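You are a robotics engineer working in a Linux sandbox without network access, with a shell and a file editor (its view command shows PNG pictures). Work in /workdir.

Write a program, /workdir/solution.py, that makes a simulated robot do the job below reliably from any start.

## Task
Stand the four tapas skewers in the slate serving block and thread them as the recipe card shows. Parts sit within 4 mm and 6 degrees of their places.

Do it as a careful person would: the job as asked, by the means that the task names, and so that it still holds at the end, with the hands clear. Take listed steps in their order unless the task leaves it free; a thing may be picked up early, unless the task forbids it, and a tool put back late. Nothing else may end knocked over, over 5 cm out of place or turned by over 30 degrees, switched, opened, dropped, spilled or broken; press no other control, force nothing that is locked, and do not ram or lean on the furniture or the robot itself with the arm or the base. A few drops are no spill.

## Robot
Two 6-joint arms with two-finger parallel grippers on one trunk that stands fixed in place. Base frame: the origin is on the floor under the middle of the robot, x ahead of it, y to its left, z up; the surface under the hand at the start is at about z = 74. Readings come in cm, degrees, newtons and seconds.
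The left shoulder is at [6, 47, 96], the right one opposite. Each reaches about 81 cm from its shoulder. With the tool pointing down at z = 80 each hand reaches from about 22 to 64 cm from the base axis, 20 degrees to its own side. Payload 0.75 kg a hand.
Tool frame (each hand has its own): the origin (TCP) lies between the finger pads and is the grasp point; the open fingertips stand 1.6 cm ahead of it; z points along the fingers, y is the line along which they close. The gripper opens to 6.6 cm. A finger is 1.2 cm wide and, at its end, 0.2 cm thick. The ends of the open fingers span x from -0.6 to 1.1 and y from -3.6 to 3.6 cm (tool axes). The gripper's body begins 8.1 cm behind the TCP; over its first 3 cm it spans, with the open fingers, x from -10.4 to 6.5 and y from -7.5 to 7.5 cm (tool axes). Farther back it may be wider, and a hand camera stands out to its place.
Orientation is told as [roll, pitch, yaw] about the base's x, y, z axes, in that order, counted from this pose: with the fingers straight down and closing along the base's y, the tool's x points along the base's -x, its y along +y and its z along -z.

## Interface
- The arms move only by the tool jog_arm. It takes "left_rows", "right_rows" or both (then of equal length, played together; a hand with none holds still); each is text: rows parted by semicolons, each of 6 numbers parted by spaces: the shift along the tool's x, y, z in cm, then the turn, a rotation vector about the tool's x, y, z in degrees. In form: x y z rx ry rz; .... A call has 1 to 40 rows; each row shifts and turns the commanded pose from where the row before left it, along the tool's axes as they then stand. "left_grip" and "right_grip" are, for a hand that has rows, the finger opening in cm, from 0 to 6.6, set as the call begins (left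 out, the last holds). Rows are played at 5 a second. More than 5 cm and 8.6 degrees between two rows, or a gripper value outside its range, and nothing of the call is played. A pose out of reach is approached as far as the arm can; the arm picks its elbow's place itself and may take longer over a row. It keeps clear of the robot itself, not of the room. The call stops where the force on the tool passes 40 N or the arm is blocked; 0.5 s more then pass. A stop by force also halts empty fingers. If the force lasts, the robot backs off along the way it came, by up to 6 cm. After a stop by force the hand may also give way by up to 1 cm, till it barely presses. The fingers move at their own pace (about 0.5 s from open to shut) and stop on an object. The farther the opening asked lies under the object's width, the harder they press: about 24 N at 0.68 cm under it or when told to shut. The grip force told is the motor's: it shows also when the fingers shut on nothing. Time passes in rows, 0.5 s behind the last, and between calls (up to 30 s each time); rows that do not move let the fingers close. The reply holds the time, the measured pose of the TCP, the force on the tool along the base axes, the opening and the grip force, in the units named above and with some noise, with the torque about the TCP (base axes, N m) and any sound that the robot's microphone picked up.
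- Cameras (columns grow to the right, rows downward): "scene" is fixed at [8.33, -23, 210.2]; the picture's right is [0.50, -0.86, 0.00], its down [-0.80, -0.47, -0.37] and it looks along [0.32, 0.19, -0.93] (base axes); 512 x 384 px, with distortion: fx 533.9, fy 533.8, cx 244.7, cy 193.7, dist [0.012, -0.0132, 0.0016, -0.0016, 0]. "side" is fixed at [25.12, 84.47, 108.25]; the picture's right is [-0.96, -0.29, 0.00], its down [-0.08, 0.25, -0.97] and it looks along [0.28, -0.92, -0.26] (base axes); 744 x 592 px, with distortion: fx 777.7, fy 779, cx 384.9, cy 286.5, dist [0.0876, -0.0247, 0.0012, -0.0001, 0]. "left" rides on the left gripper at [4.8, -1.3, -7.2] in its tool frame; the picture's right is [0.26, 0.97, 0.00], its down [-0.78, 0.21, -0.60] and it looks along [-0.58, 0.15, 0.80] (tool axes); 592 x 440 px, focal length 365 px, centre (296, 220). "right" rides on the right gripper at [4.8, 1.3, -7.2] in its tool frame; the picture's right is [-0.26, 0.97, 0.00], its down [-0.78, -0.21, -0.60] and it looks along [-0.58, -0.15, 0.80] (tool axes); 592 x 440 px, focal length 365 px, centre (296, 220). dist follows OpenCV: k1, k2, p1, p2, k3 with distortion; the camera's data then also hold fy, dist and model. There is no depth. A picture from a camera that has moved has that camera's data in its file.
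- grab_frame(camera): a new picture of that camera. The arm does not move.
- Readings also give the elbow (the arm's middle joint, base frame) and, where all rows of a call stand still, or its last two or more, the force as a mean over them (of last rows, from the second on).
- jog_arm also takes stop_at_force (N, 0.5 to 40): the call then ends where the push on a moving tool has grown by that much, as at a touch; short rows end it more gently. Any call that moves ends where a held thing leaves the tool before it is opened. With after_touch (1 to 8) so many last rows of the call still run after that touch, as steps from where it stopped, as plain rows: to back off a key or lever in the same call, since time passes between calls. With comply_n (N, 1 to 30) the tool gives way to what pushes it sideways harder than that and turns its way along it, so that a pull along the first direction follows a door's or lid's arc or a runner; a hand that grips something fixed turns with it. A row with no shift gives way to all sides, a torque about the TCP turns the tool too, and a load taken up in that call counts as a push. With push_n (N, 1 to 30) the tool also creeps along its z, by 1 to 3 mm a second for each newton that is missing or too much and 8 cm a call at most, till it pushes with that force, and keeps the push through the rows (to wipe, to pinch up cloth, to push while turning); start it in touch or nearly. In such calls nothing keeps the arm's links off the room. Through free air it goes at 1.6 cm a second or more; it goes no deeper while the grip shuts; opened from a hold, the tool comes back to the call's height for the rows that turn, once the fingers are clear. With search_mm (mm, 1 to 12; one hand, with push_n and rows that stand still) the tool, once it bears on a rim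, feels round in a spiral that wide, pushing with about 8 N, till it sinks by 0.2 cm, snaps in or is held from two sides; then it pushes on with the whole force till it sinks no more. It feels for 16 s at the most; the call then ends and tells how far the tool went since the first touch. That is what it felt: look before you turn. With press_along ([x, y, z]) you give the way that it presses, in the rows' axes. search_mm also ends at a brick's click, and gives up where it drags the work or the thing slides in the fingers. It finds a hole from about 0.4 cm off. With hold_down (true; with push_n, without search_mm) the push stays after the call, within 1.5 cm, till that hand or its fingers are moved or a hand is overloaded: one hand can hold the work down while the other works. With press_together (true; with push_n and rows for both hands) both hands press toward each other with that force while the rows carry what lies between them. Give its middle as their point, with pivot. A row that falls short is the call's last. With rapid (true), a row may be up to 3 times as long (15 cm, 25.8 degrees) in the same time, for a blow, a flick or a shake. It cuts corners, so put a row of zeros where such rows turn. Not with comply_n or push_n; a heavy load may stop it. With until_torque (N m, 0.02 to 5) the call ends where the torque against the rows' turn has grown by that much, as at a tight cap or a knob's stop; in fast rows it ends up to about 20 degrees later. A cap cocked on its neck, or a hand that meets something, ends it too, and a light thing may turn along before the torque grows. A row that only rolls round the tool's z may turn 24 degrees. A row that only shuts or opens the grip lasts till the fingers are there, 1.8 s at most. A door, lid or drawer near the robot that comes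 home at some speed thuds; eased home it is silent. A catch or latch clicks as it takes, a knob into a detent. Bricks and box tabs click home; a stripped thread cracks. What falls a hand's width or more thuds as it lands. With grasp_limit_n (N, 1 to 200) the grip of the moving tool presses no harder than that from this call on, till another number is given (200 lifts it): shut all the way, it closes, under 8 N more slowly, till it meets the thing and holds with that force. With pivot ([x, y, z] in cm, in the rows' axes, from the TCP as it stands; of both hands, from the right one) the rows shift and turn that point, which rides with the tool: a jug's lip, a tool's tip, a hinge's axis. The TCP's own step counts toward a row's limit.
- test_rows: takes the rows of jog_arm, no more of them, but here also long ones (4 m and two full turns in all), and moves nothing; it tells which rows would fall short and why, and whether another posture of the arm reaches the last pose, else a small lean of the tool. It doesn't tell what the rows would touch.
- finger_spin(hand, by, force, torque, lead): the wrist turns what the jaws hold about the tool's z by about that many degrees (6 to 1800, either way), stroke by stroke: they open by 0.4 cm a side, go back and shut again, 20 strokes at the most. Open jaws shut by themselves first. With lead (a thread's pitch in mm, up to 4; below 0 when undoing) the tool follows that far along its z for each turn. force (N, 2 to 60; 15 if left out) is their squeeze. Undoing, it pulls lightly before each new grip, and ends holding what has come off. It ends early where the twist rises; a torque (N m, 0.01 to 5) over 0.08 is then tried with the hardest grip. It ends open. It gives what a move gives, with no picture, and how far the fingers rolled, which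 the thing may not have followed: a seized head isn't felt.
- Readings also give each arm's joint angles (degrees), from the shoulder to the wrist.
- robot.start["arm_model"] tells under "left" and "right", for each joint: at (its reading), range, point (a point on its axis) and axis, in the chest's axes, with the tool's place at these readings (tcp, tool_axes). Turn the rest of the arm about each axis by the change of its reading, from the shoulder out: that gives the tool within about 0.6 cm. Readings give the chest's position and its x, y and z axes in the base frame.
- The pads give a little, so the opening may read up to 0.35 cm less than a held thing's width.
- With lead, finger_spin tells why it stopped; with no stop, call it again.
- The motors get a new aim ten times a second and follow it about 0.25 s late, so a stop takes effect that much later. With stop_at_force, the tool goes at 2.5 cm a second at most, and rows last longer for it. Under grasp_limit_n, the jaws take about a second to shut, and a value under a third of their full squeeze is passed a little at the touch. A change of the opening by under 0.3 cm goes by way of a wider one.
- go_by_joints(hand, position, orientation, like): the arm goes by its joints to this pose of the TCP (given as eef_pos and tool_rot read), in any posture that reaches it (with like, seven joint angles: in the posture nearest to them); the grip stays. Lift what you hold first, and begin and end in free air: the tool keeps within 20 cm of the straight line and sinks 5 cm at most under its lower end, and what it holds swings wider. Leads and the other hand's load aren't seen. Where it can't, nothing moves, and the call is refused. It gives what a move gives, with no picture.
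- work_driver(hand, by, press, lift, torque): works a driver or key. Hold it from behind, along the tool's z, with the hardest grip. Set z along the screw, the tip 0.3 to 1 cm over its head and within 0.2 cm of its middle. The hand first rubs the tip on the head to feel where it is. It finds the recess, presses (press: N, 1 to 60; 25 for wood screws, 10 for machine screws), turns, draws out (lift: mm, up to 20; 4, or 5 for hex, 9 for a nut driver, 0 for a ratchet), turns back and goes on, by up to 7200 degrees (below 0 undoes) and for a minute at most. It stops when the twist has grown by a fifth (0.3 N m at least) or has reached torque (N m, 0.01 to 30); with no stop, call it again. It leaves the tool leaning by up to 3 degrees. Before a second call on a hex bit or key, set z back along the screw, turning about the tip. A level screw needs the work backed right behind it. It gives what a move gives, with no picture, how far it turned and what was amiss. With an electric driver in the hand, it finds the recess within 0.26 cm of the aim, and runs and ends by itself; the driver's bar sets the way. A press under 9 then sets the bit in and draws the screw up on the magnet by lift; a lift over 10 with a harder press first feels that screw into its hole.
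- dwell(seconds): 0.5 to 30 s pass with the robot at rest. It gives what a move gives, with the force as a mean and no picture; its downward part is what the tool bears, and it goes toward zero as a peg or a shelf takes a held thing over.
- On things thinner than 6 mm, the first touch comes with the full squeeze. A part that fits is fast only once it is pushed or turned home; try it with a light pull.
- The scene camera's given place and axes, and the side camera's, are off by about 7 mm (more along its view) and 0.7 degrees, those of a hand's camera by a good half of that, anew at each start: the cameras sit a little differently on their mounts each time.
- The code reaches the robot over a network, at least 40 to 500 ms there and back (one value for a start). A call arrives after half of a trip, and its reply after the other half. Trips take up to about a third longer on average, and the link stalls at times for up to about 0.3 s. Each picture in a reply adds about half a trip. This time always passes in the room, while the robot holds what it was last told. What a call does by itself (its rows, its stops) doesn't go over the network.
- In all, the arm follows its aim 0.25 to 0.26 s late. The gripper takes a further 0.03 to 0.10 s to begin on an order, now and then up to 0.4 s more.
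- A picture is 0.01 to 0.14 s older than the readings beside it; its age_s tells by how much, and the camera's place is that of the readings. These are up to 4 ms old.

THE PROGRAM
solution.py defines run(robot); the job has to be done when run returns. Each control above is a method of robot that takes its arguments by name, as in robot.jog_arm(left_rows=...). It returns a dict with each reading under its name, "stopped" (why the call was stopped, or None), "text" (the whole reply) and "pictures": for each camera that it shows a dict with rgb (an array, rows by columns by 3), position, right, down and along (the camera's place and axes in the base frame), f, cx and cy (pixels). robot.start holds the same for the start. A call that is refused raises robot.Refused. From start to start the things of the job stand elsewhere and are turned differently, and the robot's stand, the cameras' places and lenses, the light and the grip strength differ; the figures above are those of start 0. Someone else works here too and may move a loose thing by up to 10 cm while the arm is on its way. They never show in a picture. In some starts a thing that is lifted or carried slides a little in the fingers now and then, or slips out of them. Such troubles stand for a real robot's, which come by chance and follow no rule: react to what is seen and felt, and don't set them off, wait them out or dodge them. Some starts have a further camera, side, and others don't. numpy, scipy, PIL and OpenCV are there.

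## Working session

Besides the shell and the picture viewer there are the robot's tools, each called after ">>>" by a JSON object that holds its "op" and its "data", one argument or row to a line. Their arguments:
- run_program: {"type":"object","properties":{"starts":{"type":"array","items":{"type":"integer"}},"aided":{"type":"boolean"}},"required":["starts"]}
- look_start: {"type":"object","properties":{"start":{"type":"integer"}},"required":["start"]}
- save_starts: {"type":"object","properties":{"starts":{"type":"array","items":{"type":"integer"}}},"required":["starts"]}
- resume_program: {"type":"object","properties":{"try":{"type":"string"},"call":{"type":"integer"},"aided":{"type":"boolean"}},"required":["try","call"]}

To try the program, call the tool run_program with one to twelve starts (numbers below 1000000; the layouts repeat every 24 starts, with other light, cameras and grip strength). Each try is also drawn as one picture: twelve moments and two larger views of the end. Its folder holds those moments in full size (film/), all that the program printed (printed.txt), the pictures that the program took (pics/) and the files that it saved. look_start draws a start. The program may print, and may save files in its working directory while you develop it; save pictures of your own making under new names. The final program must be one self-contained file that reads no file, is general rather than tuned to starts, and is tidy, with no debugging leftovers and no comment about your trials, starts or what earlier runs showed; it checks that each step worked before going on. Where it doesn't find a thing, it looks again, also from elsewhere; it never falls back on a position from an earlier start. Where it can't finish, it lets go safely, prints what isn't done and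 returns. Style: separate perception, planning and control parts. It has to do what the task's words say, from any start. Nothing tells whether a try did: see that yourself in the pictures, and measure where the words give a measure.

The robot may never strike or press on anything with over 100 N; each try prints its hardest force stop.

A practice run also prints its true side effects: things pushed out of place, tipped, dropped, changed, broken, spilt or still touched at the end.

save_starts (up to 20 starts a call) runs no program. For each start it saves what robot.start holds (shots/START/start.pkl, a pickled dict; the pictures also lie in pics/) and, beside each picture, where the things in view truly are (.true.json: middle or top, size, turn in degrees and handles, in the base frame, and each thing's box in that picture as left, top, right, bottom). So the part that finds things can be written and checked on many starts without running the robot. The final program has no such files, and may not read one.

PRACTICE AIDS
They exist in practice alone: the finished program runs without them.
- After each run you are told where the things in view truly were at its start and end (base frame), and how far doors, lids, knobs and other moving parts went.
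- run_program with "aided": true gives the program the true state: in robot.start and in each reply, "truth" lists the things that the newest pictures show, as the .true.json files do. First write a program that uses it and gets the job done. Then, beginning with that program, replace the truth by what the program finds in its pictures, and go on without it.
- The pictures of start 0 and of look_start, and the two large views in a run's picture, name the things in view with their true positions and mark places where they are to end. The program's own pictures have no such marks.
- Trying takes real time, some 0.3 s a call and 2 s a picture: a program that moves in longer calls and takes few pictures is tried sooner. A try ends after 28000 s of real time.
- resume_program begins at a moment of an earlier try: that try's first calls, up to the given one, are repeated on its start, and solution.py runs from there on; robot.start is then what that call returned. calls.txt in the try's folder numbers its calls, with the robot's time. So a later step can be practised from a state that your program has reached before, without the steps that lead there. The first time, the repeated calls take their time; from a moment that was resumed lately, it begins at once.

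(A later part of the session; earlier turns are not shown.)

```bash
cd /workdir; cat src/39_table.py; cat src/60_job.py
```

```text
# =============================================================================
# Perception: keeping track of everything on the table
# =============================================================================

class Table:
    """What is known of the slabs, of the loose things and of the stack in each of the block's holes."""

    def __init__(self, slabs):
        self.slabs, self.unsure = slabs, set(slabs)
        self.block, self.rack, self.card = (next(slab for slab in slabs if slab.name == name)
                                            for name in ("block", "rack", "card"))
        self.loose, self.held = [], None
        self.stacks = [[] for _ in BLOCK_HOLES]

    def things(self, but=()):
        return [thing for thing in self.slabs + self.loose + sum(self.stacks, []) if thing not in but]

    def around(self, thing):
        """The bodies that may hide a thing."""
        reach = 12.0 + thing.shape.extent * (thing.name in SLABS)
        return bodies_of([other for other in self.things(but=[thing])
                          if near(other, place(thing.pose), other.shape.extent + reach)])

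    def missing(self):
        """How many things of each kind are not accounted for."""
        known = self.things(but=self.unsure) + [self.held] * (self.held is not None)
        return (Counter(sum(RECIPE, ())) + Counter(slab.name for slab in self.slabs)
                - Counter(thing.name for thing in known))

    def open_holes(self):
        """The holes that still lack the lowest unfinished layer."""
        layer = min(len(stack) for stack in self.stacks)
        return [hole for hole, stack in enumerate(self.stacks) if len(stack) == layer < len(RECIPE)]

    def next_on(self, hole):
        """The thing that belongs in a hole next, posed as it will sit there."""
        names = [layer[hole] for layer in RECIPE[:len(self.stacks[hole]) + 1]]
        halves = [COLLAR_TOP] + [SHAPES[name].half[2] for name in names[1:]]
        height = COLLAR_IN_BLOCK + sum(halves[:-1]) + sum(halves[1:])
        return Thing(names[-1], self.block.pose @ frame((BLOCK_HOLES[hole], 0.0, height)))

    def foreseen(self, layers, but=None):
        """The table as it will be with so many layers done and one thing out of the way."""
        later = copy.copy(self)
        done = sum(RECIPE[:layers], ())
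        later.loose = [thing for thing in self.loose if thing.name not in done and thing is not but]
        later.stacks = [[thing for thing in stack if thing is not but] for stack in self.stacks]
        for hole, stack in enumerate(later.stacks):
            while len(stack) < layers:
                stack.append(later.next_on(hole))
        return later

    def take(self, thing):
        for group in [self.loose] + self.stacks:
            if thing in group:
                group.remove(thing)
        self.held = thing

    def put(self, pose, hole):
        self.held.pose, self.held.put_aside = pose, hole is None
        (self.loose if hole is None else self.stacks[hole]).append(self.held)
        self.held = None

    def update(self, views):
        """Checks the known things that the views show, and searches the views for the missing ones."""
        for slab in self.slabs:
            self.locate(slab, views)
        self.loose = [thing for thing in self.loose if self.confirm(thing, views, self.follow) is not False]
        if self.block not in self.unsure:
            self.check_stacks(views)
        self.loose += find_skewers(views, self.things(), self.missing())
        self.loose += find_pieces(views, self.things(), self.missing())

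    def locate(self, slab, views):
        """Fits a slab to the views where it was, or else wherever it has got to."""
        if share_in_sight(slab, views) < 0.5 and slab not in self.unsure:
            return
        others = [other for other in self.slabs if other is not slab and other not in self.unsure]
        best = fit_slab(slab, views, bodies_of(others))
        if best.edges < SLAB_EDGES:
            guesses = [Thing(slab.name, pose) for pose in slab_guesses(views, slab.name, 4, bodies_of(others))]
            fits = [fit_slab(guess, views, bodies_of(others)) for guess in guesses if share_in_sight(guess, views) > 0.6
                    and not any(near(other, place(guess.pose), 5.0) for other in others)]
            best = max([best] + fits, key=lambda found: found.edges)
        if best.edges < SLAB_EDGES:
            self.unsure.add(slab)
            return
        self.unsure.discard(slab)
        pose = best.pose
        if pose[:3, 0] @ slab.pose[:3, 0] < 0.0:
            pose = pose @ frame(rotation=about(2, np.pi))
        for thing in sum(self.stacks, []) if slab is self.block else ():
            thing.pose = pose @ inverse(slab.pose) @ thing.pose
        slab.pose = pose

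    def confirm(self, thing, views, check):
        """Whether a check finds a thing at its place; None if the views do not show that place well."""
        bodies = self.around(thing)
        views = [view for view in best_views(views, thing, bodies) if view.scale(place(thing.pose)) > 7.0
                 and len(outline(thing.shape, thing.pose, view, bodies).points) > 15]
        if len(views) < 2:
            return None
        found = check(thing, views, bodies)
        if found.merit > LIKELY:
            thing.pose = found.thing.pose
        return bool(found.merit > LIKELY)

    def follow(self, thing, views, bodies):
        if thing.name in PIECES:
            return identify(thing.name, place(thing.pose), views, self.things(but=[thing]), known=True)
        found = fit(thing, views, leeway(3.0, 5.0, 0.5, 0.2), 0.8, bodies)
        if is_lying(thing):
            return judge(thing.name, found, views, bodies, self.slabs)
        return max(fit_seated(thing, views, bodies), fit_seated(Thing(thing.name, found.pose), views, bodies), key=merit_of)

    def check_stacks(self, views):
        """Takes from each stack what is no longer on top of it, or adds what has fallen into place."""
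        for hole, stack in enumerate(self.stacks):
            while stack and self.confirm(stack[-1], views, fit_seated) is False:
                stack.pop()
            while len(stack) < len(RECIPE):
                expected = self.next_on(hole)
                if not self.missing()[expected.name] or not self.confirm(expected, views, fit_seated):
                    break
                stack.append(expected)
            if len(stack) > 1:
                self.confirm(stack[0], views, fit_seated)


# =============================================================================
# Control: moving about and looking
# =============================================================================

PARKED = {"left": frame((25.0, 42.0, 104.0), TOOL_DOWN), "right": frame((25.0, -42.0, 104.0), TOOL_DOWN)}
OVER_ALL, ABOVE_SKEWERS = 95.0, 87.5


class Workplace:
    """The two arms and the table, with the means to get about and to keep the table's state known."""

    def __init__(self, robot):
        self.robot, self.table = robot, None
        self.arms = {hand: Arm(robot, hand) for hand in HANDS}
        self.calibrations = {hand: arm.calibration for hand, arm in self.arms.items()}
        self.random = np.random.default_rng(0)

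    def other(self, arm):
        return next(other for other in self.arms.values() if other is not arm)

    def travel(self, arm, tool, room, opening=None):
        options = {} if opening is None else arm.fingers_at(opening)
        path = route(arm.calibration, room, arm.tool, tool, opening or arm.opening, arm.load)
        if path is None:
            raise Setback(f"the {arm.hand} arm found no free way")
        arm.way_out = None
        arm.travel(path, **options)
        if arm.load and not arm.holds_load():
            raise Setback(f"the {arm.load.name} slipped out")

    def park(self, arm):
        if not arm.parked:
            self.travel(arm, PARKED[arm.hand], Room(self.table.things()))
            arm.parked = True

    def go(self, arm, tool, room, opening=None):
        self.park(self.other(arm))
        self.travel(arm, tool, room, opening)

    def look(self, arm):
        view, other = arm.look(), self.other(arm)
        view.screens += arm_bodies(other.hand, other.joints, other.opening)
        return view

    def look_past_load(self, arm):
        view = self.look(arm)
        if arm.load:
            view.screens += Thing(arm.load.name, view.tool @ arm.load.pose).bodies()
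        return view

    def look_from_near(self, arm, tool, points, room, apart_from=(), opening=None):
        """A view of some points from a vantage near a tool pose, as a list that is empty if there is none."""
        there = vantage(arm.calibration, room, tool, points, opening or arm.opening, arm.load, apart_from, self.random)
        if there is None:
            return []
        self.go(arm, there, room, opening)
        return [self.look_past_load(arm)]

    def come_looking(self, arm, tool, points, room, count, opening=None):
        """Goes to a tool pose by way of some vantages. Returns their views of some points."""
        views = []
        for _ in range(count):
            eyes = [place(view.pose) for view in views] + [place(tool @ arm.calibration.mount())]
            views += self.look_from_near(arm, tool, points, room, eyes, opening)
        self.go(arm, tool, room, opening)
        return views

    def tour(self, tools):
        """Views from tool poses high over the table, given by hand."""
        room, views = Room(self.table.things(), ABOVE_SKEWERS), {hand: [] for hand in HANDS}
        for arm in sorted(self.arms.values(), key=lambda arm: arm.parked):
            for tool in in_order(arm.calibration, tools[arm.hand], arm.joints):
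                if place(arm.tool)[2] < OVER_ALL - 3.0:
                    self.go(arm, raised(arm.hand, arm.tool, OVER_ALL), Room(self.table.things()))
                if route(arm.calibration, room, arm.tool, tool, WIDEST, arm.load) is not None:
                    self.go(arm, tool, room, None if arm.load else WIDEST)
                    views[arm.hand].append(self.look_past_load(arm))
        return views

    def survey(self, points, views=()):
        """Looks at some points from several sides, beyond what some views show, and updates the table."""
        points = points[~covered(points, self.table.slabs, ("card",), 0.0)]
        wanted = np.full(len(points), 2.5)
        for hand, view in views:
            wanted = np.maximum(wanted - worth(self.calibrations[hand], view.tool[None], points)[0], 0.0)
        room = Room(self.table.things(), ABOVE_SKEWERS)
        more = self.tour(covering_poses(self.calibrations, room, points, wanted, self.random))
        views = [view for _, view in views] + more["left"] + more["right"]
        if views:
            self.table.update(views)

    def survey_all(self, views=()):
        self.survey(spots_around(np.array([45.0, -5.0, TABLE]), 62.0), views)

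    def overview(self):
        """The fixed camera's view, with the arms out of the way."""
        for arm in self.arms.values():
            if not arm.parked:
                arm.jump(raised(arm.hand, arm.tool, 104.0))
                arm.jump(PARKED[arm.hand])
                arm.parked = True
        view = View(self.robot.grab_frame(camera="scene")["pictures"]["scene"])
        view.screens = [body for arm in self.arms.values() for body in arm_bodies(arm.hand, arm.joints, WIDEST)]
        view.wood = table_tone([view])
        return view

    def set_up(self):
        """Finds the block, calibrates both arms on it and finds everything else."""
        for attempt in range(5):
            scene = [self.overview()]
            block = Thing("block", slab_guesses(scene, "block", 3)[attempt // 2])
            self.table = Table([block] + [Thing(name, pose) for name, count in (("card", 1), ("rack", 1), ("board", 2))
                                          for pose in slab_guesses(scene, name, count)])
            room = Room(self.table.things(), ABOVE_SKEWERS)
            views = self.tour({hand: calibration_poses(self.calibrations[hand], room, block, self.random) for hand in HANDS})
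            if min(calibrate(self.calibrations, block, views).values()) > 0.7:
                break
        else:
            raise Setback("the serving block was not found")
        if block.pose[1, 0] > 0.0:
            block.pose = block.pose @ frame(rotation=about(2, np.pi))
        self.survey_all([(hand, view) for hand in HANDS for view in views[hand]])

    def withdraw(self, arm):
        """Takes a hand out of whatever it was doing, and notes if it has lost its load."""
        if arm.parked and not arm.load:
            return
        arm.wait(3)
        if not arm.holds_load():
            width = pressed_width(arm.load) if arm.load else arm.opening
            self.table.held = None if arm.load else self.table.held
            arm.release(max(width, arm.opening))
        if arm.way_out is not None:
            way_out, arm.way_out = arm.way_out, None
            arm.glide(way_out, 0.7, free=False)
        arm.glide(raised(arm.hand, arm.tool, OVER_ALL), 2.0, free=False)
        arm.jump(arm.tool)

    def take_stock(self, spots):
        """Looks round some spots, and all over the table if something is missing then."""
        for arm in self.arms.values():
            self.withdraw(arm)
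        self.survey(np.concatenate([spots_around(spot, 10.0) for spot in spots]))
        for _ in range(2):
            if self.table.missing():
                self.survey_all()


# =============================================================================
# Control: picking things up and putting them in place
# =============================================================================

# Where to aim, try after try, along and across the camera's line of sight, in steps that suit a peg or a bore.
AIMS = np.array([(0.0, 0.0), (0.0, 0.0), (-1.0, 0.0), (1.0, 0.0), (0.0, 1.0), (0.0, -1.0)])
PEG_AIM, BORE_AIM = 0.13, 0.28
CROSSING = 0.85


def skin_points(thing):
    return carry(thing.pose, thing.shape.parts[0].corners[::5])


def shaft_points(skewer):
    return carry(skewer.pose, np.outer([4.0, 6.0, 8.0, SKEWER_TIP], UP))


class Handling:
    """One move of one thing by one arm."""

    def __init__(self, workplace, move):
        self.workplace, self.table, self.arm = workplace, workplace.table, workplace.arms[move.hand]
        self.thing, self.pick, self.berth, self.way = move.thing, move.pick, move.berth, move.way

    def fetch(self):
        """Goes to the thing, closes in on it by sight, grips it and lifts it."""
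        workplace, arm, thing, pick = self.workplace, self.arm, self.thing, self.pick
        hover, planned = backed(pick.tool, BACK_OFF), copy.copy(thing)
        views = workplace.come_looking(arm, hover, skin_points(thing), Room(self.table.things()), 1, pick.opening)
        views.append(workplace.look(arm))
        self.recognise(views, planned)
< truncated lines 312-336 >
...p.cos(np.radians(20))):
            raise Rethink

    def track(self, views):
        """Refines the thing's pose, having made sure that the newest view still shows it there."""
        thing, bodies = self.thing, self.table.around(self.thing)
        turns = (3.0, 3.0) if is_lying(thing) else (1.0, 3.0 * (thing.name == "manchego"))
        if fit(thing, views[-1:], leeway(*turns, 0.2, 0.1), 0.3, bodies).edges < LIKELY:
            raise Setback(f"the {thing.name} has moved")
        thing.pose = fit(thing, views, leeway(*turns, 0.3, 0.2), 0.3, bodies).pose

    def check_grip(self):
        """Looks how the load sits in the fingers. Returns the view, and whether the load has slid."""
        arm = self.arm
        if not arm.holds_load():
            raise Setback(f"the {self.thing.name} slipped out")
        view = self.workplace.look(arm)
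        found = fit_held(arm.load, view)
        if found.merit < LIKELY:
            raise Setback(f"the {self.thing.name} cannot be made out between the fingers")
        distance, angle = gap(arm.load.pose, found.thing.pose)
        arm.load = found.thing
        view.screens += Thing(arm.load.name, view.tool @ arm.load.pose).bodies()
        return view, distance > 0.35 or angle > np.radians(6.0)

    def deliver(self):
        """Takes the load into its berth, lets go and checks that it sits there."""
        arm = self.arm
        if self.berth.hole is None:
            self.set_down()
        else:
            self.mate()
        self.table.put(self.way.pose, self.berth.hole)
        arm.release(arm.opening)
        arm.glide(arm.way_out, 0.8)
        self.check_seated()

    def bring_over(self, points, count):
        """Carries the load to where its way into the berth begins. Returns views of some points there."""
        arm, berth = self.arm, self.berth
        for _ in range(3):
            self.way = placings(arm.calibration, self.thing.name, [arm.load.pose], berth)[0]
            if self.way is None:
                raise Rethink
            views = self.workplace.come_looking(arm, arm.carrying(self.way.pose, berth.entry), points, berth.room, count)
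            view, slid = self.check_grip()
            if not slid:
                return views + [view]
        raise Setback(f"the {self.thing.name} keeps sliding in the fingers")

    def set_down(self):
        arm = self.arm
        self.bring_over(None, 0)
        arm.way_out = arm.tool
        arm.glide(arm.carrying(self.way.pose, 1.0), 0.6)
        arm.glide(arm.carrying(self.way.pose, 0.1 + self.way.drop), 0.3, free=False)

    def mate(self):
        """Sets a skewer's peg into its hole, or threads a piece on its skewer; after a miss it aims anew."""
        arm, stack = self.arm, self.table.stacks[self.berth.hole]
        for aim in AIMS:
            if stack:
                mouth, middle = self.find_tip(stack[0], self.bring_over(shaft_points(stack[0]), 2))
            else:
                rim = ring(0.8, -COLLAR_TOP, 6) + place(self.berth.pose)
                mouth = middle = self.find_hole(self.bring_over(rim, 2))
            sight = heading_of(mouth - place(arm.tool @ arm.calibration.mount()))
            offset = about(2, sight)[:, :2] @ aim * (BORE_AIM if stack else PEG_AIM)
            if self.enter(mouth + offset) and not self.check_grip()[1]:
                return self.slide_home(mouth + offset, middle + offset)
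            print(f"The {self.thing.name} did not go straight into place; trying again.")
            arm.glide(arm.way_out, 0.6, free=False)
        raise Setback(f"the {self.thing.name} does not go into its place")

    def find_hole(self, views):
        """The middle of the hole's mouth, as the newest views show it."""
        block = self.table.block
        found = fit(block, views, leeway(0.3, 0.5, 0.3, 0.2), 0.5, self.table.around(block), trusting_last(views))
        hole = np.array([[BLOCK_HOLES[self.berth.hole], 0.0, block.shape.half[2]]])
        if found.edges < SLAB_EDGES or np.linalg.norm(carry(found.pose, hole) - carry(block.pose, hole)) > 0.9:
            raise Setback("the block is not where it was")
        return carry(found.pose, hole)[0]

    def find_tip(self, skewer, views):
        """Where a skewer's tip is, as the newest views show it, and where it would be with the skewer upright."""
        found = fit_standing(skewer, views, self.table.around(skewer), trusting_last(views))
        if found.edges < LIKELY:
            raise Setback("a skewer is not where it was")
        skewer.pose = found.pose
        tip = along_axis(skewer, SKEWER_TIP)
        leans = is_crooked(skewer, self.table.block)
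        return tip, carry(righting(skewer, self.table.block), tip[None])[0] if leans else tip

    def pointing(self, spot):
        """The tool pose that has the load turned as in its berth, with its lower end at a spot."""
        return self.arm.carrying(frame(spot - self.thing.shape.corners[:, 2].min() * UP, axes(self.way.pose)))

    def enter(self, mouth):
        """Takes the load's lower end a little way past a mouth or a tip. Returns whether nothing held it up."""
        arm, level = self.arm, self.pointing(mouth)
        end, arm.way_out = carry(inverse(level), mouth[None])[0], shifted(level, ENTRY * UP)
        start = sinking(arm.calibration, arm.calibration.joints_for(level), end, mouth[2] + ENTRY)
        arm.glide(arm.calibration.tool(start), 0.5)
        arm.sink(end, mouth[2] + 0.8)
        arm.aim(end, mouth + 0.15 * UP)
        arm.sink(end, mouth[2] - CROSSING, free=False)
        return arm.locate(end)[2] < mouth[2] - 0.3

    def slide_home(self, mouth, middle):
        """Takes the load down as far as the hand can follow it, drawing a leaning skewer upright on the way."""
        arm, depth = self.arm, self.berth.entry - ENTRY - self.way.drop - 0.25
        depths = np.linspace(CROSSING, depth, int((depth - CROSSING) / 2.0) + 2)[1:]
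        beyond = 0.25 * unit((middle - mouth) * [1.0, 1.0, 0.0])
        arm.way_out = self.pointing(middle + ENTRY * UP)
        for number, down in enumerate(depths):
            tool = self.pointing(middle + beyond * (number == 0) - down * UP)
            arm.glide(tool, 0.4, free=down < depths[-1])
            if place(arm.tool)[2] - place(tool)[2] > 0.5:
                arm.glide(tool, 0.4, free=False)
            if place(arm.tool)[2] - place(tool)[2] > 0.8:
                raise Setback(f"the {self.thing.name} stuck on its way down")

    def check_seated(self):
        """Makes sure, from a second side if need be, that the thing is where it was put."""
        thing, views = self.thing, []
        check = self.table.follow if self.berth.hole is None else fit_seated
        for least in (SURE, LIKELY):
            views += self.workplace.look_from_near(self.arm, self.arm.tool, skin_points(thing), Room(self.table.things()),
                                                   [place(view.pose) for view in views])
            found = check(thing, views, self.table.around(thing)) if views else Find(0.0, thing)
            if found.merit > least:
                thing.pose = found.thing.pose
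                return
        raise Setback(f"the {thing.name} is not seen in its place")


def trusting_last(views):
    """Slack for the cameras of some views, where it is the last one that the hand will move on from."""
    return np.append(np.full(len(views) - 1, 0.05), 0.0)


def set_right(workplace, part):
    """Looks closely at a skewer or a cube in the block and sets it right if it is crooked. Returns whether it was."""
    table, planned = workplace.table, handle_of(part)
    options = pick_options(workplace.calibrations, table.things(), planned)
    hand, pick = min(((hand, pick) for hand in options for pick in options[hand]), key=lambda option: option[1].cost,
                     default=(None, None))
    if pick is None:
        return False
    arm, hover = workplace.arms[hand], backed(pick.tool, BACK_OFF)
    points = shaft_points(part) if part.name == "skewer" else skin_points(part)
    views = workplace.come_looking(arm, hover, points, Room(table.things()), 2, pick.opening) + [workplace.look(arm)]
    found = fit_seated(part, views, table.around(part))
    if found.merit < LIKELY:
        raise Setback(f"a {part.name} in the block cannot be made out")
    part.pose = found.thing.pose
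    if not is_crooked(part, table.block):
        return False
    handle, motion = handle_of(part), righting(part, table.block)
    tool, arm.way_out = following(pick.tool, planned, handle), hover
    for distance, step in ((2.5, 0.8), (1.0, 0.5), (0.0, 0.3)):
        arm.glide(backed(tool, distance), step, free=distance > 0.0)
    held = place(inverse(arm.tool) @ handle.pose) * [1.0, 0.0, 1.0]
    arm.grip(0.1)
    if part.name == "skewer":
        for _ in range(2):
            arm.creep(creeping(arm.calibration, arm.joints, held, place(motion @ handle.pose)))
    else:
        arm.glide(motion @ arm.tool, 0.5, free=False)
    part.pose = motion @ part.pose
    arm.release(arm.opening + 0.6)
    arm.glide(backed(arm.tool, BACK_OFF), 0.7)
    return True


def lay_down(workplace, arm):
    """Lets go of a load just above a free spot, however it sits in the hand. Returns that spot."""
    table = workplace.table
    tool = laying_down(arm.calibration, table, arm.load, arm.tool)
    if tool is None:
        raise Setback(f"there is no place to put the {arm.load.name} down")
    workplace.go(arm, shifted(tool, 3.0 * UP), Room(table.things()))
    arm.way_out = arm.tool
    arm.glide(tool, 0.5, free=False)
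    table.held = None
    arm.release(arm.opening)
    arm.glide(arm.way_out, 0.8)
    return place(tool)


# =============================================================================
# The job
# =============================================================================

# Pictures that leave nothing to reckon with are a setback like any other.
TROUBLES = (Setback, ValueError, IndexError)


class Job:
    """Makes move after move, and looks at things again after each setback, until the block is seen complete."""

    def __init__(self, workplace):
        self.workplace, self.table = workplace, workplace.table
        self.doubts, self.upright = [], []
        self.idle_rounds = self.troubles_in_hand = 0
        self.rightings = Counter()

    def work(self):
        setbacks = 0
        for _ in range(120):
            try:
                if self.doubts:
                    self.workplace.take_stock(self.doubts)
                self.doubts = []
                if not self.step():
                    return
                self.doubts = []
            except Rethink:
                self.doubts = []
            except TROUBLES as setback:
                print(f"Setback: {setback}.")
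                self.doubts = self.doubts or [place(self.table.block.pose)]
                self.troubles_in_hand += self.table.held is not None
                setbacks += 1
                if setbacks > 20:
                    return

    def step(self):
        """Does what needs doing next. Returns whether there may be more to do."""
        table = self.table
        if not table.held:
            self.troubles_in_hand = 0
            for stack in table.stacks:
                if len(stack) > 1 and is_crooked(stack[-1], table.block) and self.set_right(stack[-1]):
                    self.workplace.take_stock(self.doubts)
                    return True
        return self.advance() if table.open_holes() else not self.finish()

    def set_right(self, part):
        """Has a part set right unless that was tried often enough. Returns whether the part was moved."""
        self.rightings[part] += 1
        self.doubts = [place(part.pose)]
        return self.rightings[part] <= 4 and set_right(self.workplace, part)

    def advance(self):
        """Makes the next move, or looks all over the table if there is none. Returns whether to go on."""
        workplace, table = self.workplace, self.table
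        holder = next((arm for arm in workplace.arms.values() if arm.load), None)
        holding = holder and {holder.hand: [Pick(0.0, holder.tool, holder.load.pose, holder.opening)]}
        move = next_move(workplace.calibrations, table, holding) if self.troubles_in_hand < 2 else None
        if move is None and holder:
            workplace.take_stock([lay_down(workplace, holder)])
        elif move is None:
            self.idle_rounds += 1
            if self.idle_rounds > 3:
                return False
            workplace.survey_all()
        else:
            self.make(move)
        return True

    def make(self, move):
        handling = Handling(self.workplace, move)
        try:
            if not self.table.held:
                self.doubts = [place(move.thing.pose)]
                handling.fetch()
            self.doubts = [place(move.berth.pose)]
            self.upright = []
            handling.deliver()
        except Setback:
            move.thing.failed_picks.append(move.pick.tool)
            raise

    def finish(self):
        """Looks the block over and straightens what is crooked. Returns whether all was in order."""
        table = self.table
        self.workplace.take_stock([along_axis(stack[0], 4.0) for stack in table.stacks])
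        if table.open_holes():
            return False
        moved = False
        for stack in table.stacks:
            if stack[0] not in self.upright:
                if self.set_right(stack[0]):
                    moved = True
                else:
                    self.upright.append(stack[0])
        return not moved and not any(self.set_right(part) for stack in table.stacks for part in stack[1:]
                                     if is_crooked(part, table.block))


def clear_away(workplace):
    """Puts down what a hand still holds and takes both hands out of the way."""
    for _ in range(3):
        try:
            for arm in workplace.arms.values():
                workplace.withdraw(arm)
                if arm.load:
                    lay_down(workplace, arm)
            for arm in workplace.arms.values():
                workplace.park(arm)
            return
        except TROUBLES as setback:
            print(f"Setback while clearing away: {setback}.")
    print("NOT DONE: the hands are not clear.")


def report(table):
    for hole in range(len(BLOCK_HOLES)):
        stack = table.stacks[hole] if table else []
        faults = ([f"it lacks the {layer[hole]}" for layer in RECIPE[len(stack):]]
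                  + [f"the {part.name} is crooked" for part in stack if is_crooked(part, table.block)])
        print(f"Hole {hole + 1}: " + (f"NOT DONE, {', '.join(faults)}." if faults else "done."))


def run(robot):
    workplace = Workplace(robot)
    try:
        workplace.set_up()
        Job(workplace).work()
    except TROUBLES as setback:
        print(f"Giving up: {setback}.")
    if workplace.table:
        clear_away(workplace)
    report(workplace.table)
```

```bash
cd /workdir; cat src/20_models.py src/30_views.py src/32_fitting.py
```

```text
# =============================================================================
# Models: the recipe, the things on the table and the gripper
# =============================================================================

TABLE = 74.0
# The card's steps 2 to 5: one layer after another, each from the leftmost hole to the rightmost.
RECIPE = (("skewer", "skewer", "skewer", "skewer"),
          ("chorizo", "gherkin", "chorizo", "gherkin"),
          ("manchego", "onion", "manchego", "onion"),
          ("olive", "tomato", "olive", "tomato"))
PIECES = ("chorizo", "gherkin", "manchego", "onion", "olive", "tomato")
SLABS = ("card", "block", "rack", "board")
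BLOCK_HOLES = (-9.0, -3.0, 3.0, 9.0)
RACK_HOLES = (-6.3, -2.1, 2.1, 6.3)
# Heights on a skewer count from the middle of its collar.
PEG_END, PEG_MIDDLE, COLLAR_TOP, SKEWER_TIP = -3.0, -2.1, 1.0, 9.2
COLLAR_IN_BLOCK, COLLAR_IN_RACK = 4.4, 3.8
BORE, POINT_LENGTH = 0.39, 1.7


def ring(radius, height=0.0, count=32):
    angles = np.arange(count) * 2 * np.pi / count
    return np.stack([radius * np.cos(angles), radius * np.sin(angles), np.full(count, height)], -1)


def square(half, height, rounding):
    """Corners of a square with rounded corners."""
    quarter = ring(rounding, height, 16)[:5] + [half - rounding, half - rounding, 0.0]
    return np.concatenate([quarter @ about(2, k * np.pi / 2).T for k in range(4)])


def turned(profile, count=32):
    return np.concatenate([ring(radius, height, count) for radius, height in profile])


def spread(starts, ends, spacing):
    """Evenly spaced points on line segments, and the segment that each lies on."""
    counts = np.maximum(1, np.round(np.linalg.norm(ends - starts, axis=1) / spacing)).astype(int)
    owner = np.repeat(np.arange(len(starts)), counts)
    fraction = (np.arange(len(owner)) - np.repeat(np.cumsum(counts) - counts, counts) + 0.5) / counts[owner]
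    return starts[owner] + fraction[:, None] * (ends - starts)[owner], owner


def mesh_edges(corners):
    """The edges of a convex body: their two ends and the normals of the faces on either side."""
    hull = ConvexHull(corners)
    face, slot = np.nonzero(hull.neighbors > np.arange(len(hull.simplices))[:, None])
    first, second = hull.equations[face, :3], hull.equations[hull.neighbors[face, slot], :3]
    bent = np.sum(first * second, 1) < 0.9999
    starts, ends = corners[hull.simplices[face, (slot + 1) % 3]], corners[hull.simplices[face, (slot + 2) % 3]]
    return starts[bent], ends[bent], first[bent], second[bent]


class Shape:
    """A kind of thing: its convex parts, and points on the edges that can show in a picture.

    Marks are closed lines on a face (a bore's rim, a brass ring), each with that face's normal.
    """

    def __init__(self, name, parts, marks=(), spacing=0.12, creased=False):
        self.name, self.spacing = name, spacing
        self.parts = [Convex(corners) for corners in parts]
        self.corners = np.concatenate(parts)
        self.half = np.abs(self.corners).max(0)
        self.extent = np.linalg.norm(self.corners, axis=1).max()
        lines = [mesh_edges(corners) for corners in parts]
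        lines += [(loop, np.roll(loop, -1, 0)) + (np.tile(normal, (len(loop), 1)),) * 2 for loop, normal in marks]
        starts, ends, first, second = (np.concatenate(column) for column in zip(*lines))
        source = np.repeat(np.arange(len(lines)), [len(line[0]) for line in lines])
        self.points, owner = spread(starts, ends, spacing)
        self.tangents, self.first, self.second = unit(ends - starts)[owner], first[owner], second[owner]
        self.part = source[owner]
        self.marked = self.part >= len(parts)
        self.sharp = self.marked | (creased & (self.part == 0) & (np.sum(self.first * self.second, 1) < 0.7))
        self.skin = self.points[np.unique(np.round(self.points / 0.7), axis=0, return_index=True)[1]]
        self.beads = np.array([[0.0, 0.0, 0.0, self.extent]] if len(parts) == 1 else
                              [[0.0, 0.0, height, 0.7] for height in np.arange(PEG_END + 0.5, SKEWER_TIP)])


def bored(name, corners, rim):
    """A piece of food with a bore along its z axis."""
    top = corners[:, 2].max()
    return Shape(name, [corners], [(rim + top * UP, UP), (rim[::-1] - top * UP, -UP)])


def barrel(name, *profile):
    """A round piece, given by radii and heights from its middle to either end."""
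    return bored(name, turned(sorted({(radius, side * height) for radius, height in profile for side in (-1, 1)})), ring(BORE))


def slab(name, length, width, height, marks=()):
    corners = box_corners((-length / 2, length / 2), (-width / 2, width / 2), (0.0, height))
    return Shape(name, [corners], marks, spacing=0.4, creased=True)


COLLAR = turned([(0.64, -0.96), (0.69, -0.91), (0.69, 0.91), (0.64, 0.96)])
PEG = turned([(0.31, PEG_END), (0.405, PEG_END + 0.15), (0.405, -0.96)], 16)
SHAPES = {shape.name: shape for shape in (
    barrel("chorizo", (1.5, 0.53), (1.42, 0.65)),
    barrel("gherkin", (1.2, 0.78), (1.11, 0.9)),
    barrel("onion", (1.1, 0.0), (1.075, 0.33), (1.005, 0.62), (0.895, 0.83), (0.715, 0.95)),
    barrel("tomato", (1.4, 0.0), (1.35, 0.42), (1.25, 0.78), (1.1, 1.04), (0.89, 1.2)),
    barrel("olive", (1.0, 0.0), (0.985, 0.42), (0.925, 0.78), (0.845, 1.04), (0.67, 1.2)),
    bored("manchego", np.concatenate([square(half, side * height, half - 0.735) for side in (-1, 1)
                                      for half, height in ((1.035, 0.89), (0.945, 1.0))]), square(BORE, 0.0, 0.08)),
    Shape("skewer", [COLLAR, PEG, turned([(0.15, COLLAR_TOP), (0.15, SKEWER_TIP - 0.7), (0.02, SKEWER_TIP)], 16)]),
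    Shape("handle", [COLLAR, PEG]),
    Shape("point", [turned([(0.15, -0.3), (0.15, 1.0), (0.02, POINT_LENGTH)], 16)]),
    slab("block", 26.0, 8.0, 3.4, [(ring(0.77, 3.4) + [along, 0.0, 0.0], UP) for along in BLOCK_HOLES]),
    slab("rack", 16.8, 4.0, 2.3),
    slab("board", 19.0, 14.0, 1.2),
    Shape("card", [box_corners((0.0, 0.3), (-21.0, 21.0), (0.0, 29.7)) @ about(1, np.radians(30)).T],
          spacing=0.7, creased=True))}


class Thing:
    """Something on the table or in a hand, where it is believed to be."""

    def __init__(self, name, pose):
        self.name, self.shape, self.pose = name, SHAPES[name], pose
        self.put_aside, self.failed_picks = False, []

    def bodies(self):
        return [(part, self.pose) for part in self.shape.parts]


# The finger on the tool's +y side, with y counted from its pad at the tip.
FINGER = np.array([[0.8, 0.0, 1.66], [-0.17, 0.0, 1.66], [0.8, 0.22, 1.66], [-0.17, 0.22, 1.66],
                   [1.9, 0.55, -4.0], [-2.2, 0.55, -4.0], [1.9, 2.62, -4.0], [-2.2, 2.62, -4.0]])
FINGER_ROOT = np.concatenate([box_corners((-2.45, 2.45), (0.8, 2.6), (-8.1, -4.25)),
                              box_corners((-2.1, 2.1), (3.0,), (-8.1, -4.4))])
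# Stretches of the finger's outline as its hand's camera sees it, and the way that is outward there.
FINGER_OUTLINE = (((0.603, -0.002, 1.658), (0.023, -0.006, 1.652), (0.0, -1.0, 1.0), 8),
                  ((-0.252, 0.014, 1.424), (-1.992, 0.495, -3.435), (0.0, -1.0, 0.0), 30),
                  ((0.845, 0.315, 1.427), (1.371, 1.407, -1.136), (1.0, 0.0, 0.3), 24))
FINGER_BODIES = (Convex(FINGER), Convex(FINGER_ROOT))
# The fingers' rail, the hand camera, the bracket opposite it and the wrist.
PALM = (Convex(box_corners((-3.0, 3.0), (-7.6, 7.6), (-10.7, -7.8))),
        Convex([(x, y, z) for x, z in ((3.0, -8.5), (5.4, -6.8), (6.5, -8.1), (5.2, -9.2)) for y in (-2.4, 2.4)]),
        Convex(np.concatenate([box_corners((-10.5, -3.0), (-2.8, 2.8), (-13.5, -9.3)),
                               box_corners((-12.2,), (-2.8, 2.8), (-13.5, -11.0))])),
        Convex(box_corners((-4.5, 4.5), (-5.0, 5.0), (-23.0, -10.0))))
LIMB = Convex(box_corners((-4.0, 34.0), (-5.0, 5.0), (-5.0, 5.0)))
PEDESTAL = Convex(box_corners((-30.0, 17.7), (-80.0, 80.0), (0.0, 83.7)))
WIDEST = 6.6


def finger_frames(opening):
    """Where each finger is in the tool's frame; the second is the first one's mirror image."""
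    return [frame((0.0, side * opening / 2, 0.0), np.diag([1.0, side, 1.0])) for side in (1.0, -1.0)]


def finger_bodies(tool, opening):
    return [(body, tool @ finger) for finger in finger_frames(opening) for body in FINGER_BODIES]


def arm_bodies(hand, joints, opening):
    elbow, _, fore, tool = linkage(hand, joints)
    upper = frame(SHOULDER[hand], turn_between(fore[:, 0], unit(elbow - SHOULDER[hand])) @ fore)
    return [(LIMB, upper), (LIMB, frame(elbow, fore))] + [(body, tool) for body in PALM] + finger_bodies(tool, opening)


# =============================================================================
# Perception: pictures, colours and edges
# =============================================================================

# Each colour is a stroke in the plane of log(red / green) and log(green / blue), counted from the
# table's wood: its two ends, its width, and the range of log brightness.
COLOURS = {"wood": ((-0.04, -0.05), (0.05, 0.1), 0.04, (-1.4, 0.5)),
           "block": ((-0.22, -0.37), (-0.04, -0.14), 0.06, (-1.8, 0.05)),
           "rack": ((0.15, -0.2), (0.35, 0.0), 0.08, (-2.0, -0.45)),
           "board": ((-0.2, -0.3), (-0.1, -0.15), 0.06, (-0.3, 0.9)),
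           "card": ((-0.2, -0.3), (-0.08, -0.15), 0.06, (-0.2, 0.9)),
           "skewer": ((0.0, 0.0), (0.12, 0.2), 0.08, (-1.4, 0.6)),
           "onion": ((-0.2, -0.3), (-0.06, -0.06), 0.05, (-1.0, 0.9)),
           "manchego": ((-0.11, 0.05), (0.04, 0.45), 0.05, (-1.2, 0.8)),
           "olive": ((-0.2, 0.25), (-0.13, 0.8), 0.06, (-1.7, 0.5)),
           "gherkin": ((-0.22, 0.05), (-0.36, 0.45), 0.07, (-2.2, 0.6)),
           "chorizo": ((0.4, -0.22), (0.9, 0.05), 0.12, (-2.6, -0.1)),
           "tomato": ((0.95, -0.05), (1.35, 0.5), 0.14, (-2.6, -0.1))}
TONES = np.array([[0.0, 1.0, 0.0], [1.0, -1.0, 1.0], [0.0, 0.0, -1.0]], np.float32)
OPPONENTS = np.array([[0.35, 1.0, 0.7], [0.5, -1.0, 0.7], [0.15, 0.0, -1.4]], np.float32)


def tones(rgb):
    """Log brightness, log(red / green) and log(green / blue)."""
    return np.log(np.asarray(rgb, np.float32) + 6.0) @ TONES


def likeness(tone, name):
    """From 0 to 1: how well tones, counted from the wood's, fit a thing's colour."""
    start, end, width, (darkest, brightest) = COLOURS[name]
    stroke = np.subtract(end, start, dtype=np.float32)
    hue = tone[..., 1:] - np.float32(start)
    hue = hue - np.clip(hue @ stroke / (stroke @ stroke), 0.0, 1.0)[..., None] * stroke
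    light = tone[..., 0] - np.clip(tone[..., 0], darkest, brightest)
    return np.exp(-0.5 * (np.sum(hue * hue, -1) / width**2 + (light / 0.15) ** 2))


def commonest(tone):
    """The tone that most of the given ones gather round."""
    centre = np.median(tone, axis=0)
    for width in (0.15, 0.1, 0.07, 0.05):
        distance = np.linalg.norm(tone[:, 1:] - centre[1:], axis=1)
        centre = np.median(tone[distance <= max(width, np.percentile(distance, 10))], axis=0)
    return centre


def camera_pose(picture):
    left, _, right = np.linalg.svd(np.column_stack([picture["right"], picture["down"], picture["along"]]))
    return frame(picture["position"], left @ right)


class View:
    """One picture, with its lens, the camera's pose and the bodies of the robot that are in the way."""

    def __init__(self, picture):
        self.rgb = cv2.GaussianBlur(np.ascontiguousarray(picture["rgb"]), (0, 0), 0.6)
        self.size = np.array(self.rgb.shape[1::-1])
        self.focal = np.array([picture["f"], picture.get("fy", picture["f"])])
        self.centre = np.array([picture["cx"], picture["cy"]]) - 0.5
        self.radial = picture.get("dist", (0.0, 0.0))[:2]
        self.pose = camera_pose(picture)
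        self.wood = np.zeros(3, np.float32)
        self.screens = []
        self.joints = self.tool = self.opening = None

    def pixels(self, local):
        """Pixels of points in the camera's frame."""
        flat = np.clip(local[..., :2] / np.maximum(local[..., 2:], 1e-3), -3.0, 3.0)
        away = np.minimum(np.sum(flat * flat, -1, keepdims=True), 1.0)
        pixels = flat * (1.0 + self.radial[0] * away + self.radial[1] * away**2) * self.focal + self.centre
        return np.where(local[..., 2:] > 1.0, pixels, -1000.0)

    def project(self, points):
        return self.pixels((points - place(self.pose)) @ axes(self.pose))

    def scale(self, point):
        """Pixels to the centimetre at a point."""
        return self.focal[0] / max(2.0, (point - place(self.pose)) @ self.pose[:3, 2])

    def within(self, pixels, border=3.0):
        return np.all((pixels > border) & (pixels < self.size - 1 - border), -1)

    def shows(self, points, bodies=(), margin=0.15):
        """Whether points are in the picture, with neither the robot nor the given bodies before them."""
        seen = self.within(self.project(points))
        for group, beyond in ((self.screens, abs(margin)), (bodies, margin)):
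            for body, pose in group:
                if seen.any():
                    local = (np.vstack([place(self.pose), points[seen]]) - place(pose)) @ axes(pose)
                    seen[seen] = ~body.cuts(local[0], local[1:], beyond)
        return seen

    def sample(self, pixels, image=None):
        """The colours (or another image's values) at any array of pixels."""
        image = self.rgb if image is None else image
        count = pixels[..., 0].size
        grid = np.zeros((count // 1024 + 1, 1024, 2), np.float32)
        grid.reshape(-1, 2)[:count] = pixels.reshape(-1, 2)
        values = cv2.remap(image, grid, None, cv2.INTER_LINEAR, borderMode=cv2.BORDER_REPLICATE)
        values = values.reshape((-1,) + image.shape[2:])[:count]
        return values.reshape(pixels.shape[:-1] + image.shape[2:]).astype(np.float32)

    def tone(self, pixels):
        return tones(self.sample(pixels)) - self.wood

    def contrast(self, pixels, normals):
        """The strength of an edge at each pixel, across the given normals."""
        ahead, behind = self.sample(pixels + 1.2 * normals), self.sample(pixels - 1.2 * normals)
        return np.linalg.norm((ahead - behind) @ OPPONENTS, axis=-1) / (0.25 * (ahead + behind).max(-1) + 15.0)

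    def thin_line(self, pixels):
        """From 0 to 1 for rows of pixels: whether a line a few pixels wide runs along the row by each."""
        along = unit(pixels[..., -1:, :] - pixels[..., :1, :])[..., None, :]
        across = pixels[..., None, :] + np.arange(-6.0, 6.1)[:, None] * along[..., ::-1] * [1.0, -1.0]
        profile = sum(self.sample(across + step * along) for step in (-1.5, 0.0, 1.5)) / 3.0
        left, middle, right = profile[..., :-8, :], profile[..., 4:-4, :], profile[..., 8:, :]
        ridge, slope = (np.linalg.norm(change @ OPPONENTS, axis=-1) for change in (middle - (left + right) / 2, left - right))
        strength = (ridge - slope) / (0.25 * (left + right).max(-1) + 15.0)
        return np.clip(strength.max(-1) / 0.25 - 0.3, 0.0, 1.0)

    def find_edges(self, pixels, normals, reach):
        """The offset of the clearest edge near each pixel along its normal, and that edge's strength."""
        step = 0.5 if reach <= 6 else 1.0
        offsets = np.arange(-reach - 3 * step, reach + 3.1 * step, step)
        across = pixels[:, None] + offsets[:, None] * normals[:, None]
        along = (normals[:, ::-1] * [1.0, -1.0])[:, None]
        profile = sum(self.sample(across + side * along) for side in (-1.5, 0.0, 1.5)) / 3.0
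        change = (profile[:, 4:] + profile[:, 3:-1] - profile[:, 1:-3] - profile[:, :-4]) @ OPPONENTS
        slope = np.linalg.norm(change, axis=-1) * 0.4 / step
        strength = slope / (0.5 * profile[:, 2:-2].max(-1) + 15.0)
        offsets = offsets[3:-3]
        peaks = (slope[:, 1:-1] >= slope[:, :-2]) & (slope[:, 1:-1] > slope[:, 2:])
        merit = peaks * np.sqrt(strength[:, 1:-1]) * np.exp(-0.7 * (offsets / reach) ** 2)
        rows, best = np.arange(len(pixels)), merit.argmax(1)
        before, top, after = (slope[rows, best + k] for k in range(3))
        fraction = np.clip(0.5 * (before - after) / np.minimum(before - 2 * top + after, -1e-6), -0.5, 0.5)
        return offsets[best] + step * fraction, strength[rows, best + 1] * peaks[rows, best]


Outline = namedtuple("Outline", "points pixels normals zooms outer marked")
Sighting = namedtuple("Sighting", "points pixels normals weights")
FAINTEST_EDGE = 0.06


def outline(shape, pose, view, bodies=()):
    """Points of a thing (in its own frame) that should show as edges, with their pixels and normals.

    The zoom of a point tells how much nearer to the camera it is than the thing's origin.
    """
    seen_from = inverse(view.pose) @ pose
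    eye = place(inverse(seen_from))
    sight = unit(eye - shape.points)
    first, second = np.sum(shape.first * sight, 1), np.sum(shape.second * sight, 1)
    outer = (first > 0) != (second > 0)
    index = np.flatnonzero(outer | (shape.sharp & (np.minimum(first, second) > 0.17)))
    pixels = view.pixels(carry(seen_from, shape.points[index]))
    inside = view.within(pixels)
    index, pixels = index[inside], pixels[inside]
    if len(index):
        cells = np.floor(pixels / max(2.0, shape.spacing * view.scale(place(pose))))
        index = index[np.unique(cells @ [1.0, 1000.0], return_index=True)[1]]
        index = index[view.shows(carry(pose, shape.points[index]), bodies, 0.07)]
    for number, part in enumerate(shape.parts if len(shape.parts) > 1 else ()):
        index = index[(shape.part[index] == number) | ~part.cuts(eye, shape.points[index], 0.04)]
    across = np.cross(shape.tangents[index], sight[index])
    outward = shape.first[index] * np.abs(second[index, None]) + shape.second[index] * np.abs(first[index, None])
    across = np.where(outer[index, None], outward, across)
    local = carry(seen_from, shape.points[index])
    return Outline(shape.points[index], view.pixels(local), unit(across @ axes(seen_from)[:2].T),
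                   np.clip(seen_from[2, 3] / local[:, 2:], 1.0, 4.0), outer[index], shape.marked[index])


def sight_edges(view, lines, reach, shift=(0.0, 0.0)):
    """Where the edges of an outline are found in the picture."""
    pixels = lines.pixels + shift
    offsets, strength = view.find_edges(pixels, lines.normals * lines.zooms, reach)
    weights = np.clip((strength - FAINTEST_EDGE) / (2 * FAINTEST_EDGE), 0.0, 1.0)
    return Sighting(lines.points, pixels + offsets[:, None] * lines.normals * lines.zooms,
                    lines.normals / lines.zooms, weights)


def misses(view, seen_from, sighting):
    """Pixels by which a thing, posed so in the camera's frame, misses its sighted edges."""
    return np.sum((view.pixels(carry(seen_from, sighting.points)) - sighting.pixels) * sighting.normals, -1)


def settle(residuals, start, spread, weights, softness, rounds=3):
    """Robust least squares about a start that is known to within the given spreads.

    The function for the residuals takes a stack of parameter vectors.
    """
    values, steps = np.array(start, float), 1e-4 * np.eye(len(start))
    for _ in range(rounds):
        probes = residuals(np.vstack([values, values + steps]))
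        slopes = (probes[1:] - probes[0]) / 1e-4
        trust = weights / (1.0 + (probes[0] / softness) ** 2) / softness**2
        normal = (slopes * trust) @ slopes.T + np.diag(1.0 / spread**2)
        values -= np.linalg.solve(normal, slopes @ (trust * probes[0]) + values / spread**2)
    return values


# =============================================================================
# Perception: fitting a thing's pose to pictures
# =============================================================================

Fit = namedtuple("Fit", "pose edges colour")


def leeway(tilt, yaw, sideways, height):
    """How far a pose may be off: turns in degrees and shifts in cm."""
    return np.array([*np.radians([tilt, tilt, yaw]), sideways, sideways, height]) + 1e-4


def best_shift(view, thing, lines, reach):
    """The shift in the picture, up to a reach in pixels, at which an outline fits best."""
    some = slice(None, None, max(1, len(lines.pixels) // 60))
    pixels, normals, outer = lines.pixels[some], lines.normals[some], lines.outer[some]
    depth = np.clip(0.25 * view.scale(place(thing.pose)), 2.0, 5.0) * normals[outer]
    shift, step = np.zeros(2), max(1.0, reach / 10)
    while step >= 0.7:
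        steps = np.arange(-(reach // step), reach // step + 1) * step
        shifts = shift + np.stack(np.meshgrid(steps, steps), -1).reshape(-1, 2)
        at = pixels + shifts[:, None]
        seen = view.within(at)
        contrast = view.contrast(at, normals * max(1.0, step / 2.5))
        merit = np.mean(contrast / (contrast + 2 * FAINTEST_EDGE) * seen, 1)
        if outer.any() and thing.name != "skewer":
            wide = depth * max(1.0, step / 3)
            inside, outside = (likeness(view.tone(at[:, outer] + side * wide), thing.name) for side in (-1, 1))
            merit += 0.6 * np.mean((inside - outside) * seen[:, outer], 1)
        shift, reach, step = shifts[merit.argmax()], step, step / 2
    return shift


def edges_shown(thing, view, lines, shift=(0.0, 0.0)):
    """From 0 to 1 for each point of an outline: whether the picture has an edge there."""
    offsets, strength = view.find_edges(lines.pixels + shift, lines.normals * lines.zooms, 3)
    tolerance = max(1.0, 0.05 * view.scale(place(thing.pose)))
    return np.clip(strength / FAINTEST_EDGE - 1.0, 0.0, 1.0) * np.exp(-0.5 * (offsets / tolerance) ** 2)


def colour_shown(thing, view, lines, shift):
    """From 0 to 1 for each point of an outline: whether the thing's colour lies inside it."""
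    depth = np.clip(0.3 * view.scale(place(thing.pose)), 2.0, 8.0)
    return likeness(view.tone((lines.pixels + shift - depth * lines.normals)[lines.outer]), thing.name)


def agreement(thing, view, bodies=()):
    """The share of a thing's expected edges that a view shows; 0 if too few are in sight."""
    lines = outline(thing.shape, thing.pose, view, bodies)
    return np.mean(edges_shown(thing, view, lines)) if len(lines.points) >= 8 else 0.0


def fit(thing, views, spread, search=0.0, bodies=(), slack=0.03, pivot=None, reaches=(0.25, 0.14, 0.08)):
    """The pose near a thing's believed one that best fits the edges in some views.

    The spread tells how far the belief may be off in the pivot's frame, the search how far to look
    for the thing in each picture and the slack how far each camera may be off, both in cm.
    """
    pivot = frame(place(thing.pose)) if pivot is None else pivot
    relative = inverse(pivot) @ thing.pose
    trial, shifts = Thing(thing.name, thing.pose), {}
    for view in views:
        lines = outline(thing.shape, thing.pose, view, bodies)
        if len(lines.points) >= 10:
            reach = search * view.scale(place(thing.pose))
            shifts[view] = best_shift(view, thing, lines, reach) if search else np.zeros(2)
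    slack = np.broadcast_to(slack, len(views))[[view in shifts for view in views]]
    views = list(shifts)
    if not views:
        return Fit(thing.pose, 0.0, 0.0)
    scales = np.array([view.scale(place(thing.pose)) for view in views])
    spread = np.concatenate([spread, np.repeat(0.4 + slack * scales, 2)])
    values = np.zeros(len(spread))
    for reach in reaches:
        sightings = [sight_edges(view, outline(thing.shape, trial.pose, view, bodies), max(2.0, reach * scale),
                                 shifts[view]) for view, scale in zip(views, scales)]
        if not values.any():
            values[6:] = np.concatenate(list(shifts.values()))

        def residuals(probe):
            pose = pivot @ nudge(probe[:, :6]) @ relative
            return np.concatenate([misses(view, inverse(view.pose) @ pose, sighting)
                                   + probe[:, 6 + 2 * k:8 + 2 * k] @ sighting.normals.T
                                   for k, (view, sighting) in enumerate(zip(views, sightings))], -1)

        weights = np.concatenate([0.3 * sighting.weights for sighting in sightings])
        values = settle(residuals, values, spread, weights, max(0.6, 0.3 * reach * scales.mean()))
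        trial.pose = pivot @ nudge(values[:6]) @ relative
        shifts = dict(zip(views, values[6:].reshape(-1, 2)))
    shown = [(view, outline(thing.shape, trial.pose, view, bodies)) for view in views]
    edges = np.concatenate([edges_shown(trial, view, lines, shifts[view]) for view, lines in shown])
    colour = np.concatenate([colour_shown(trial, view, lines, shifts[view]) for view, lines in shown])
    return Fit(trial.pose, edges.sum() / (len(edges) + 3), colour.sum() / (len(colour) + 1))
```

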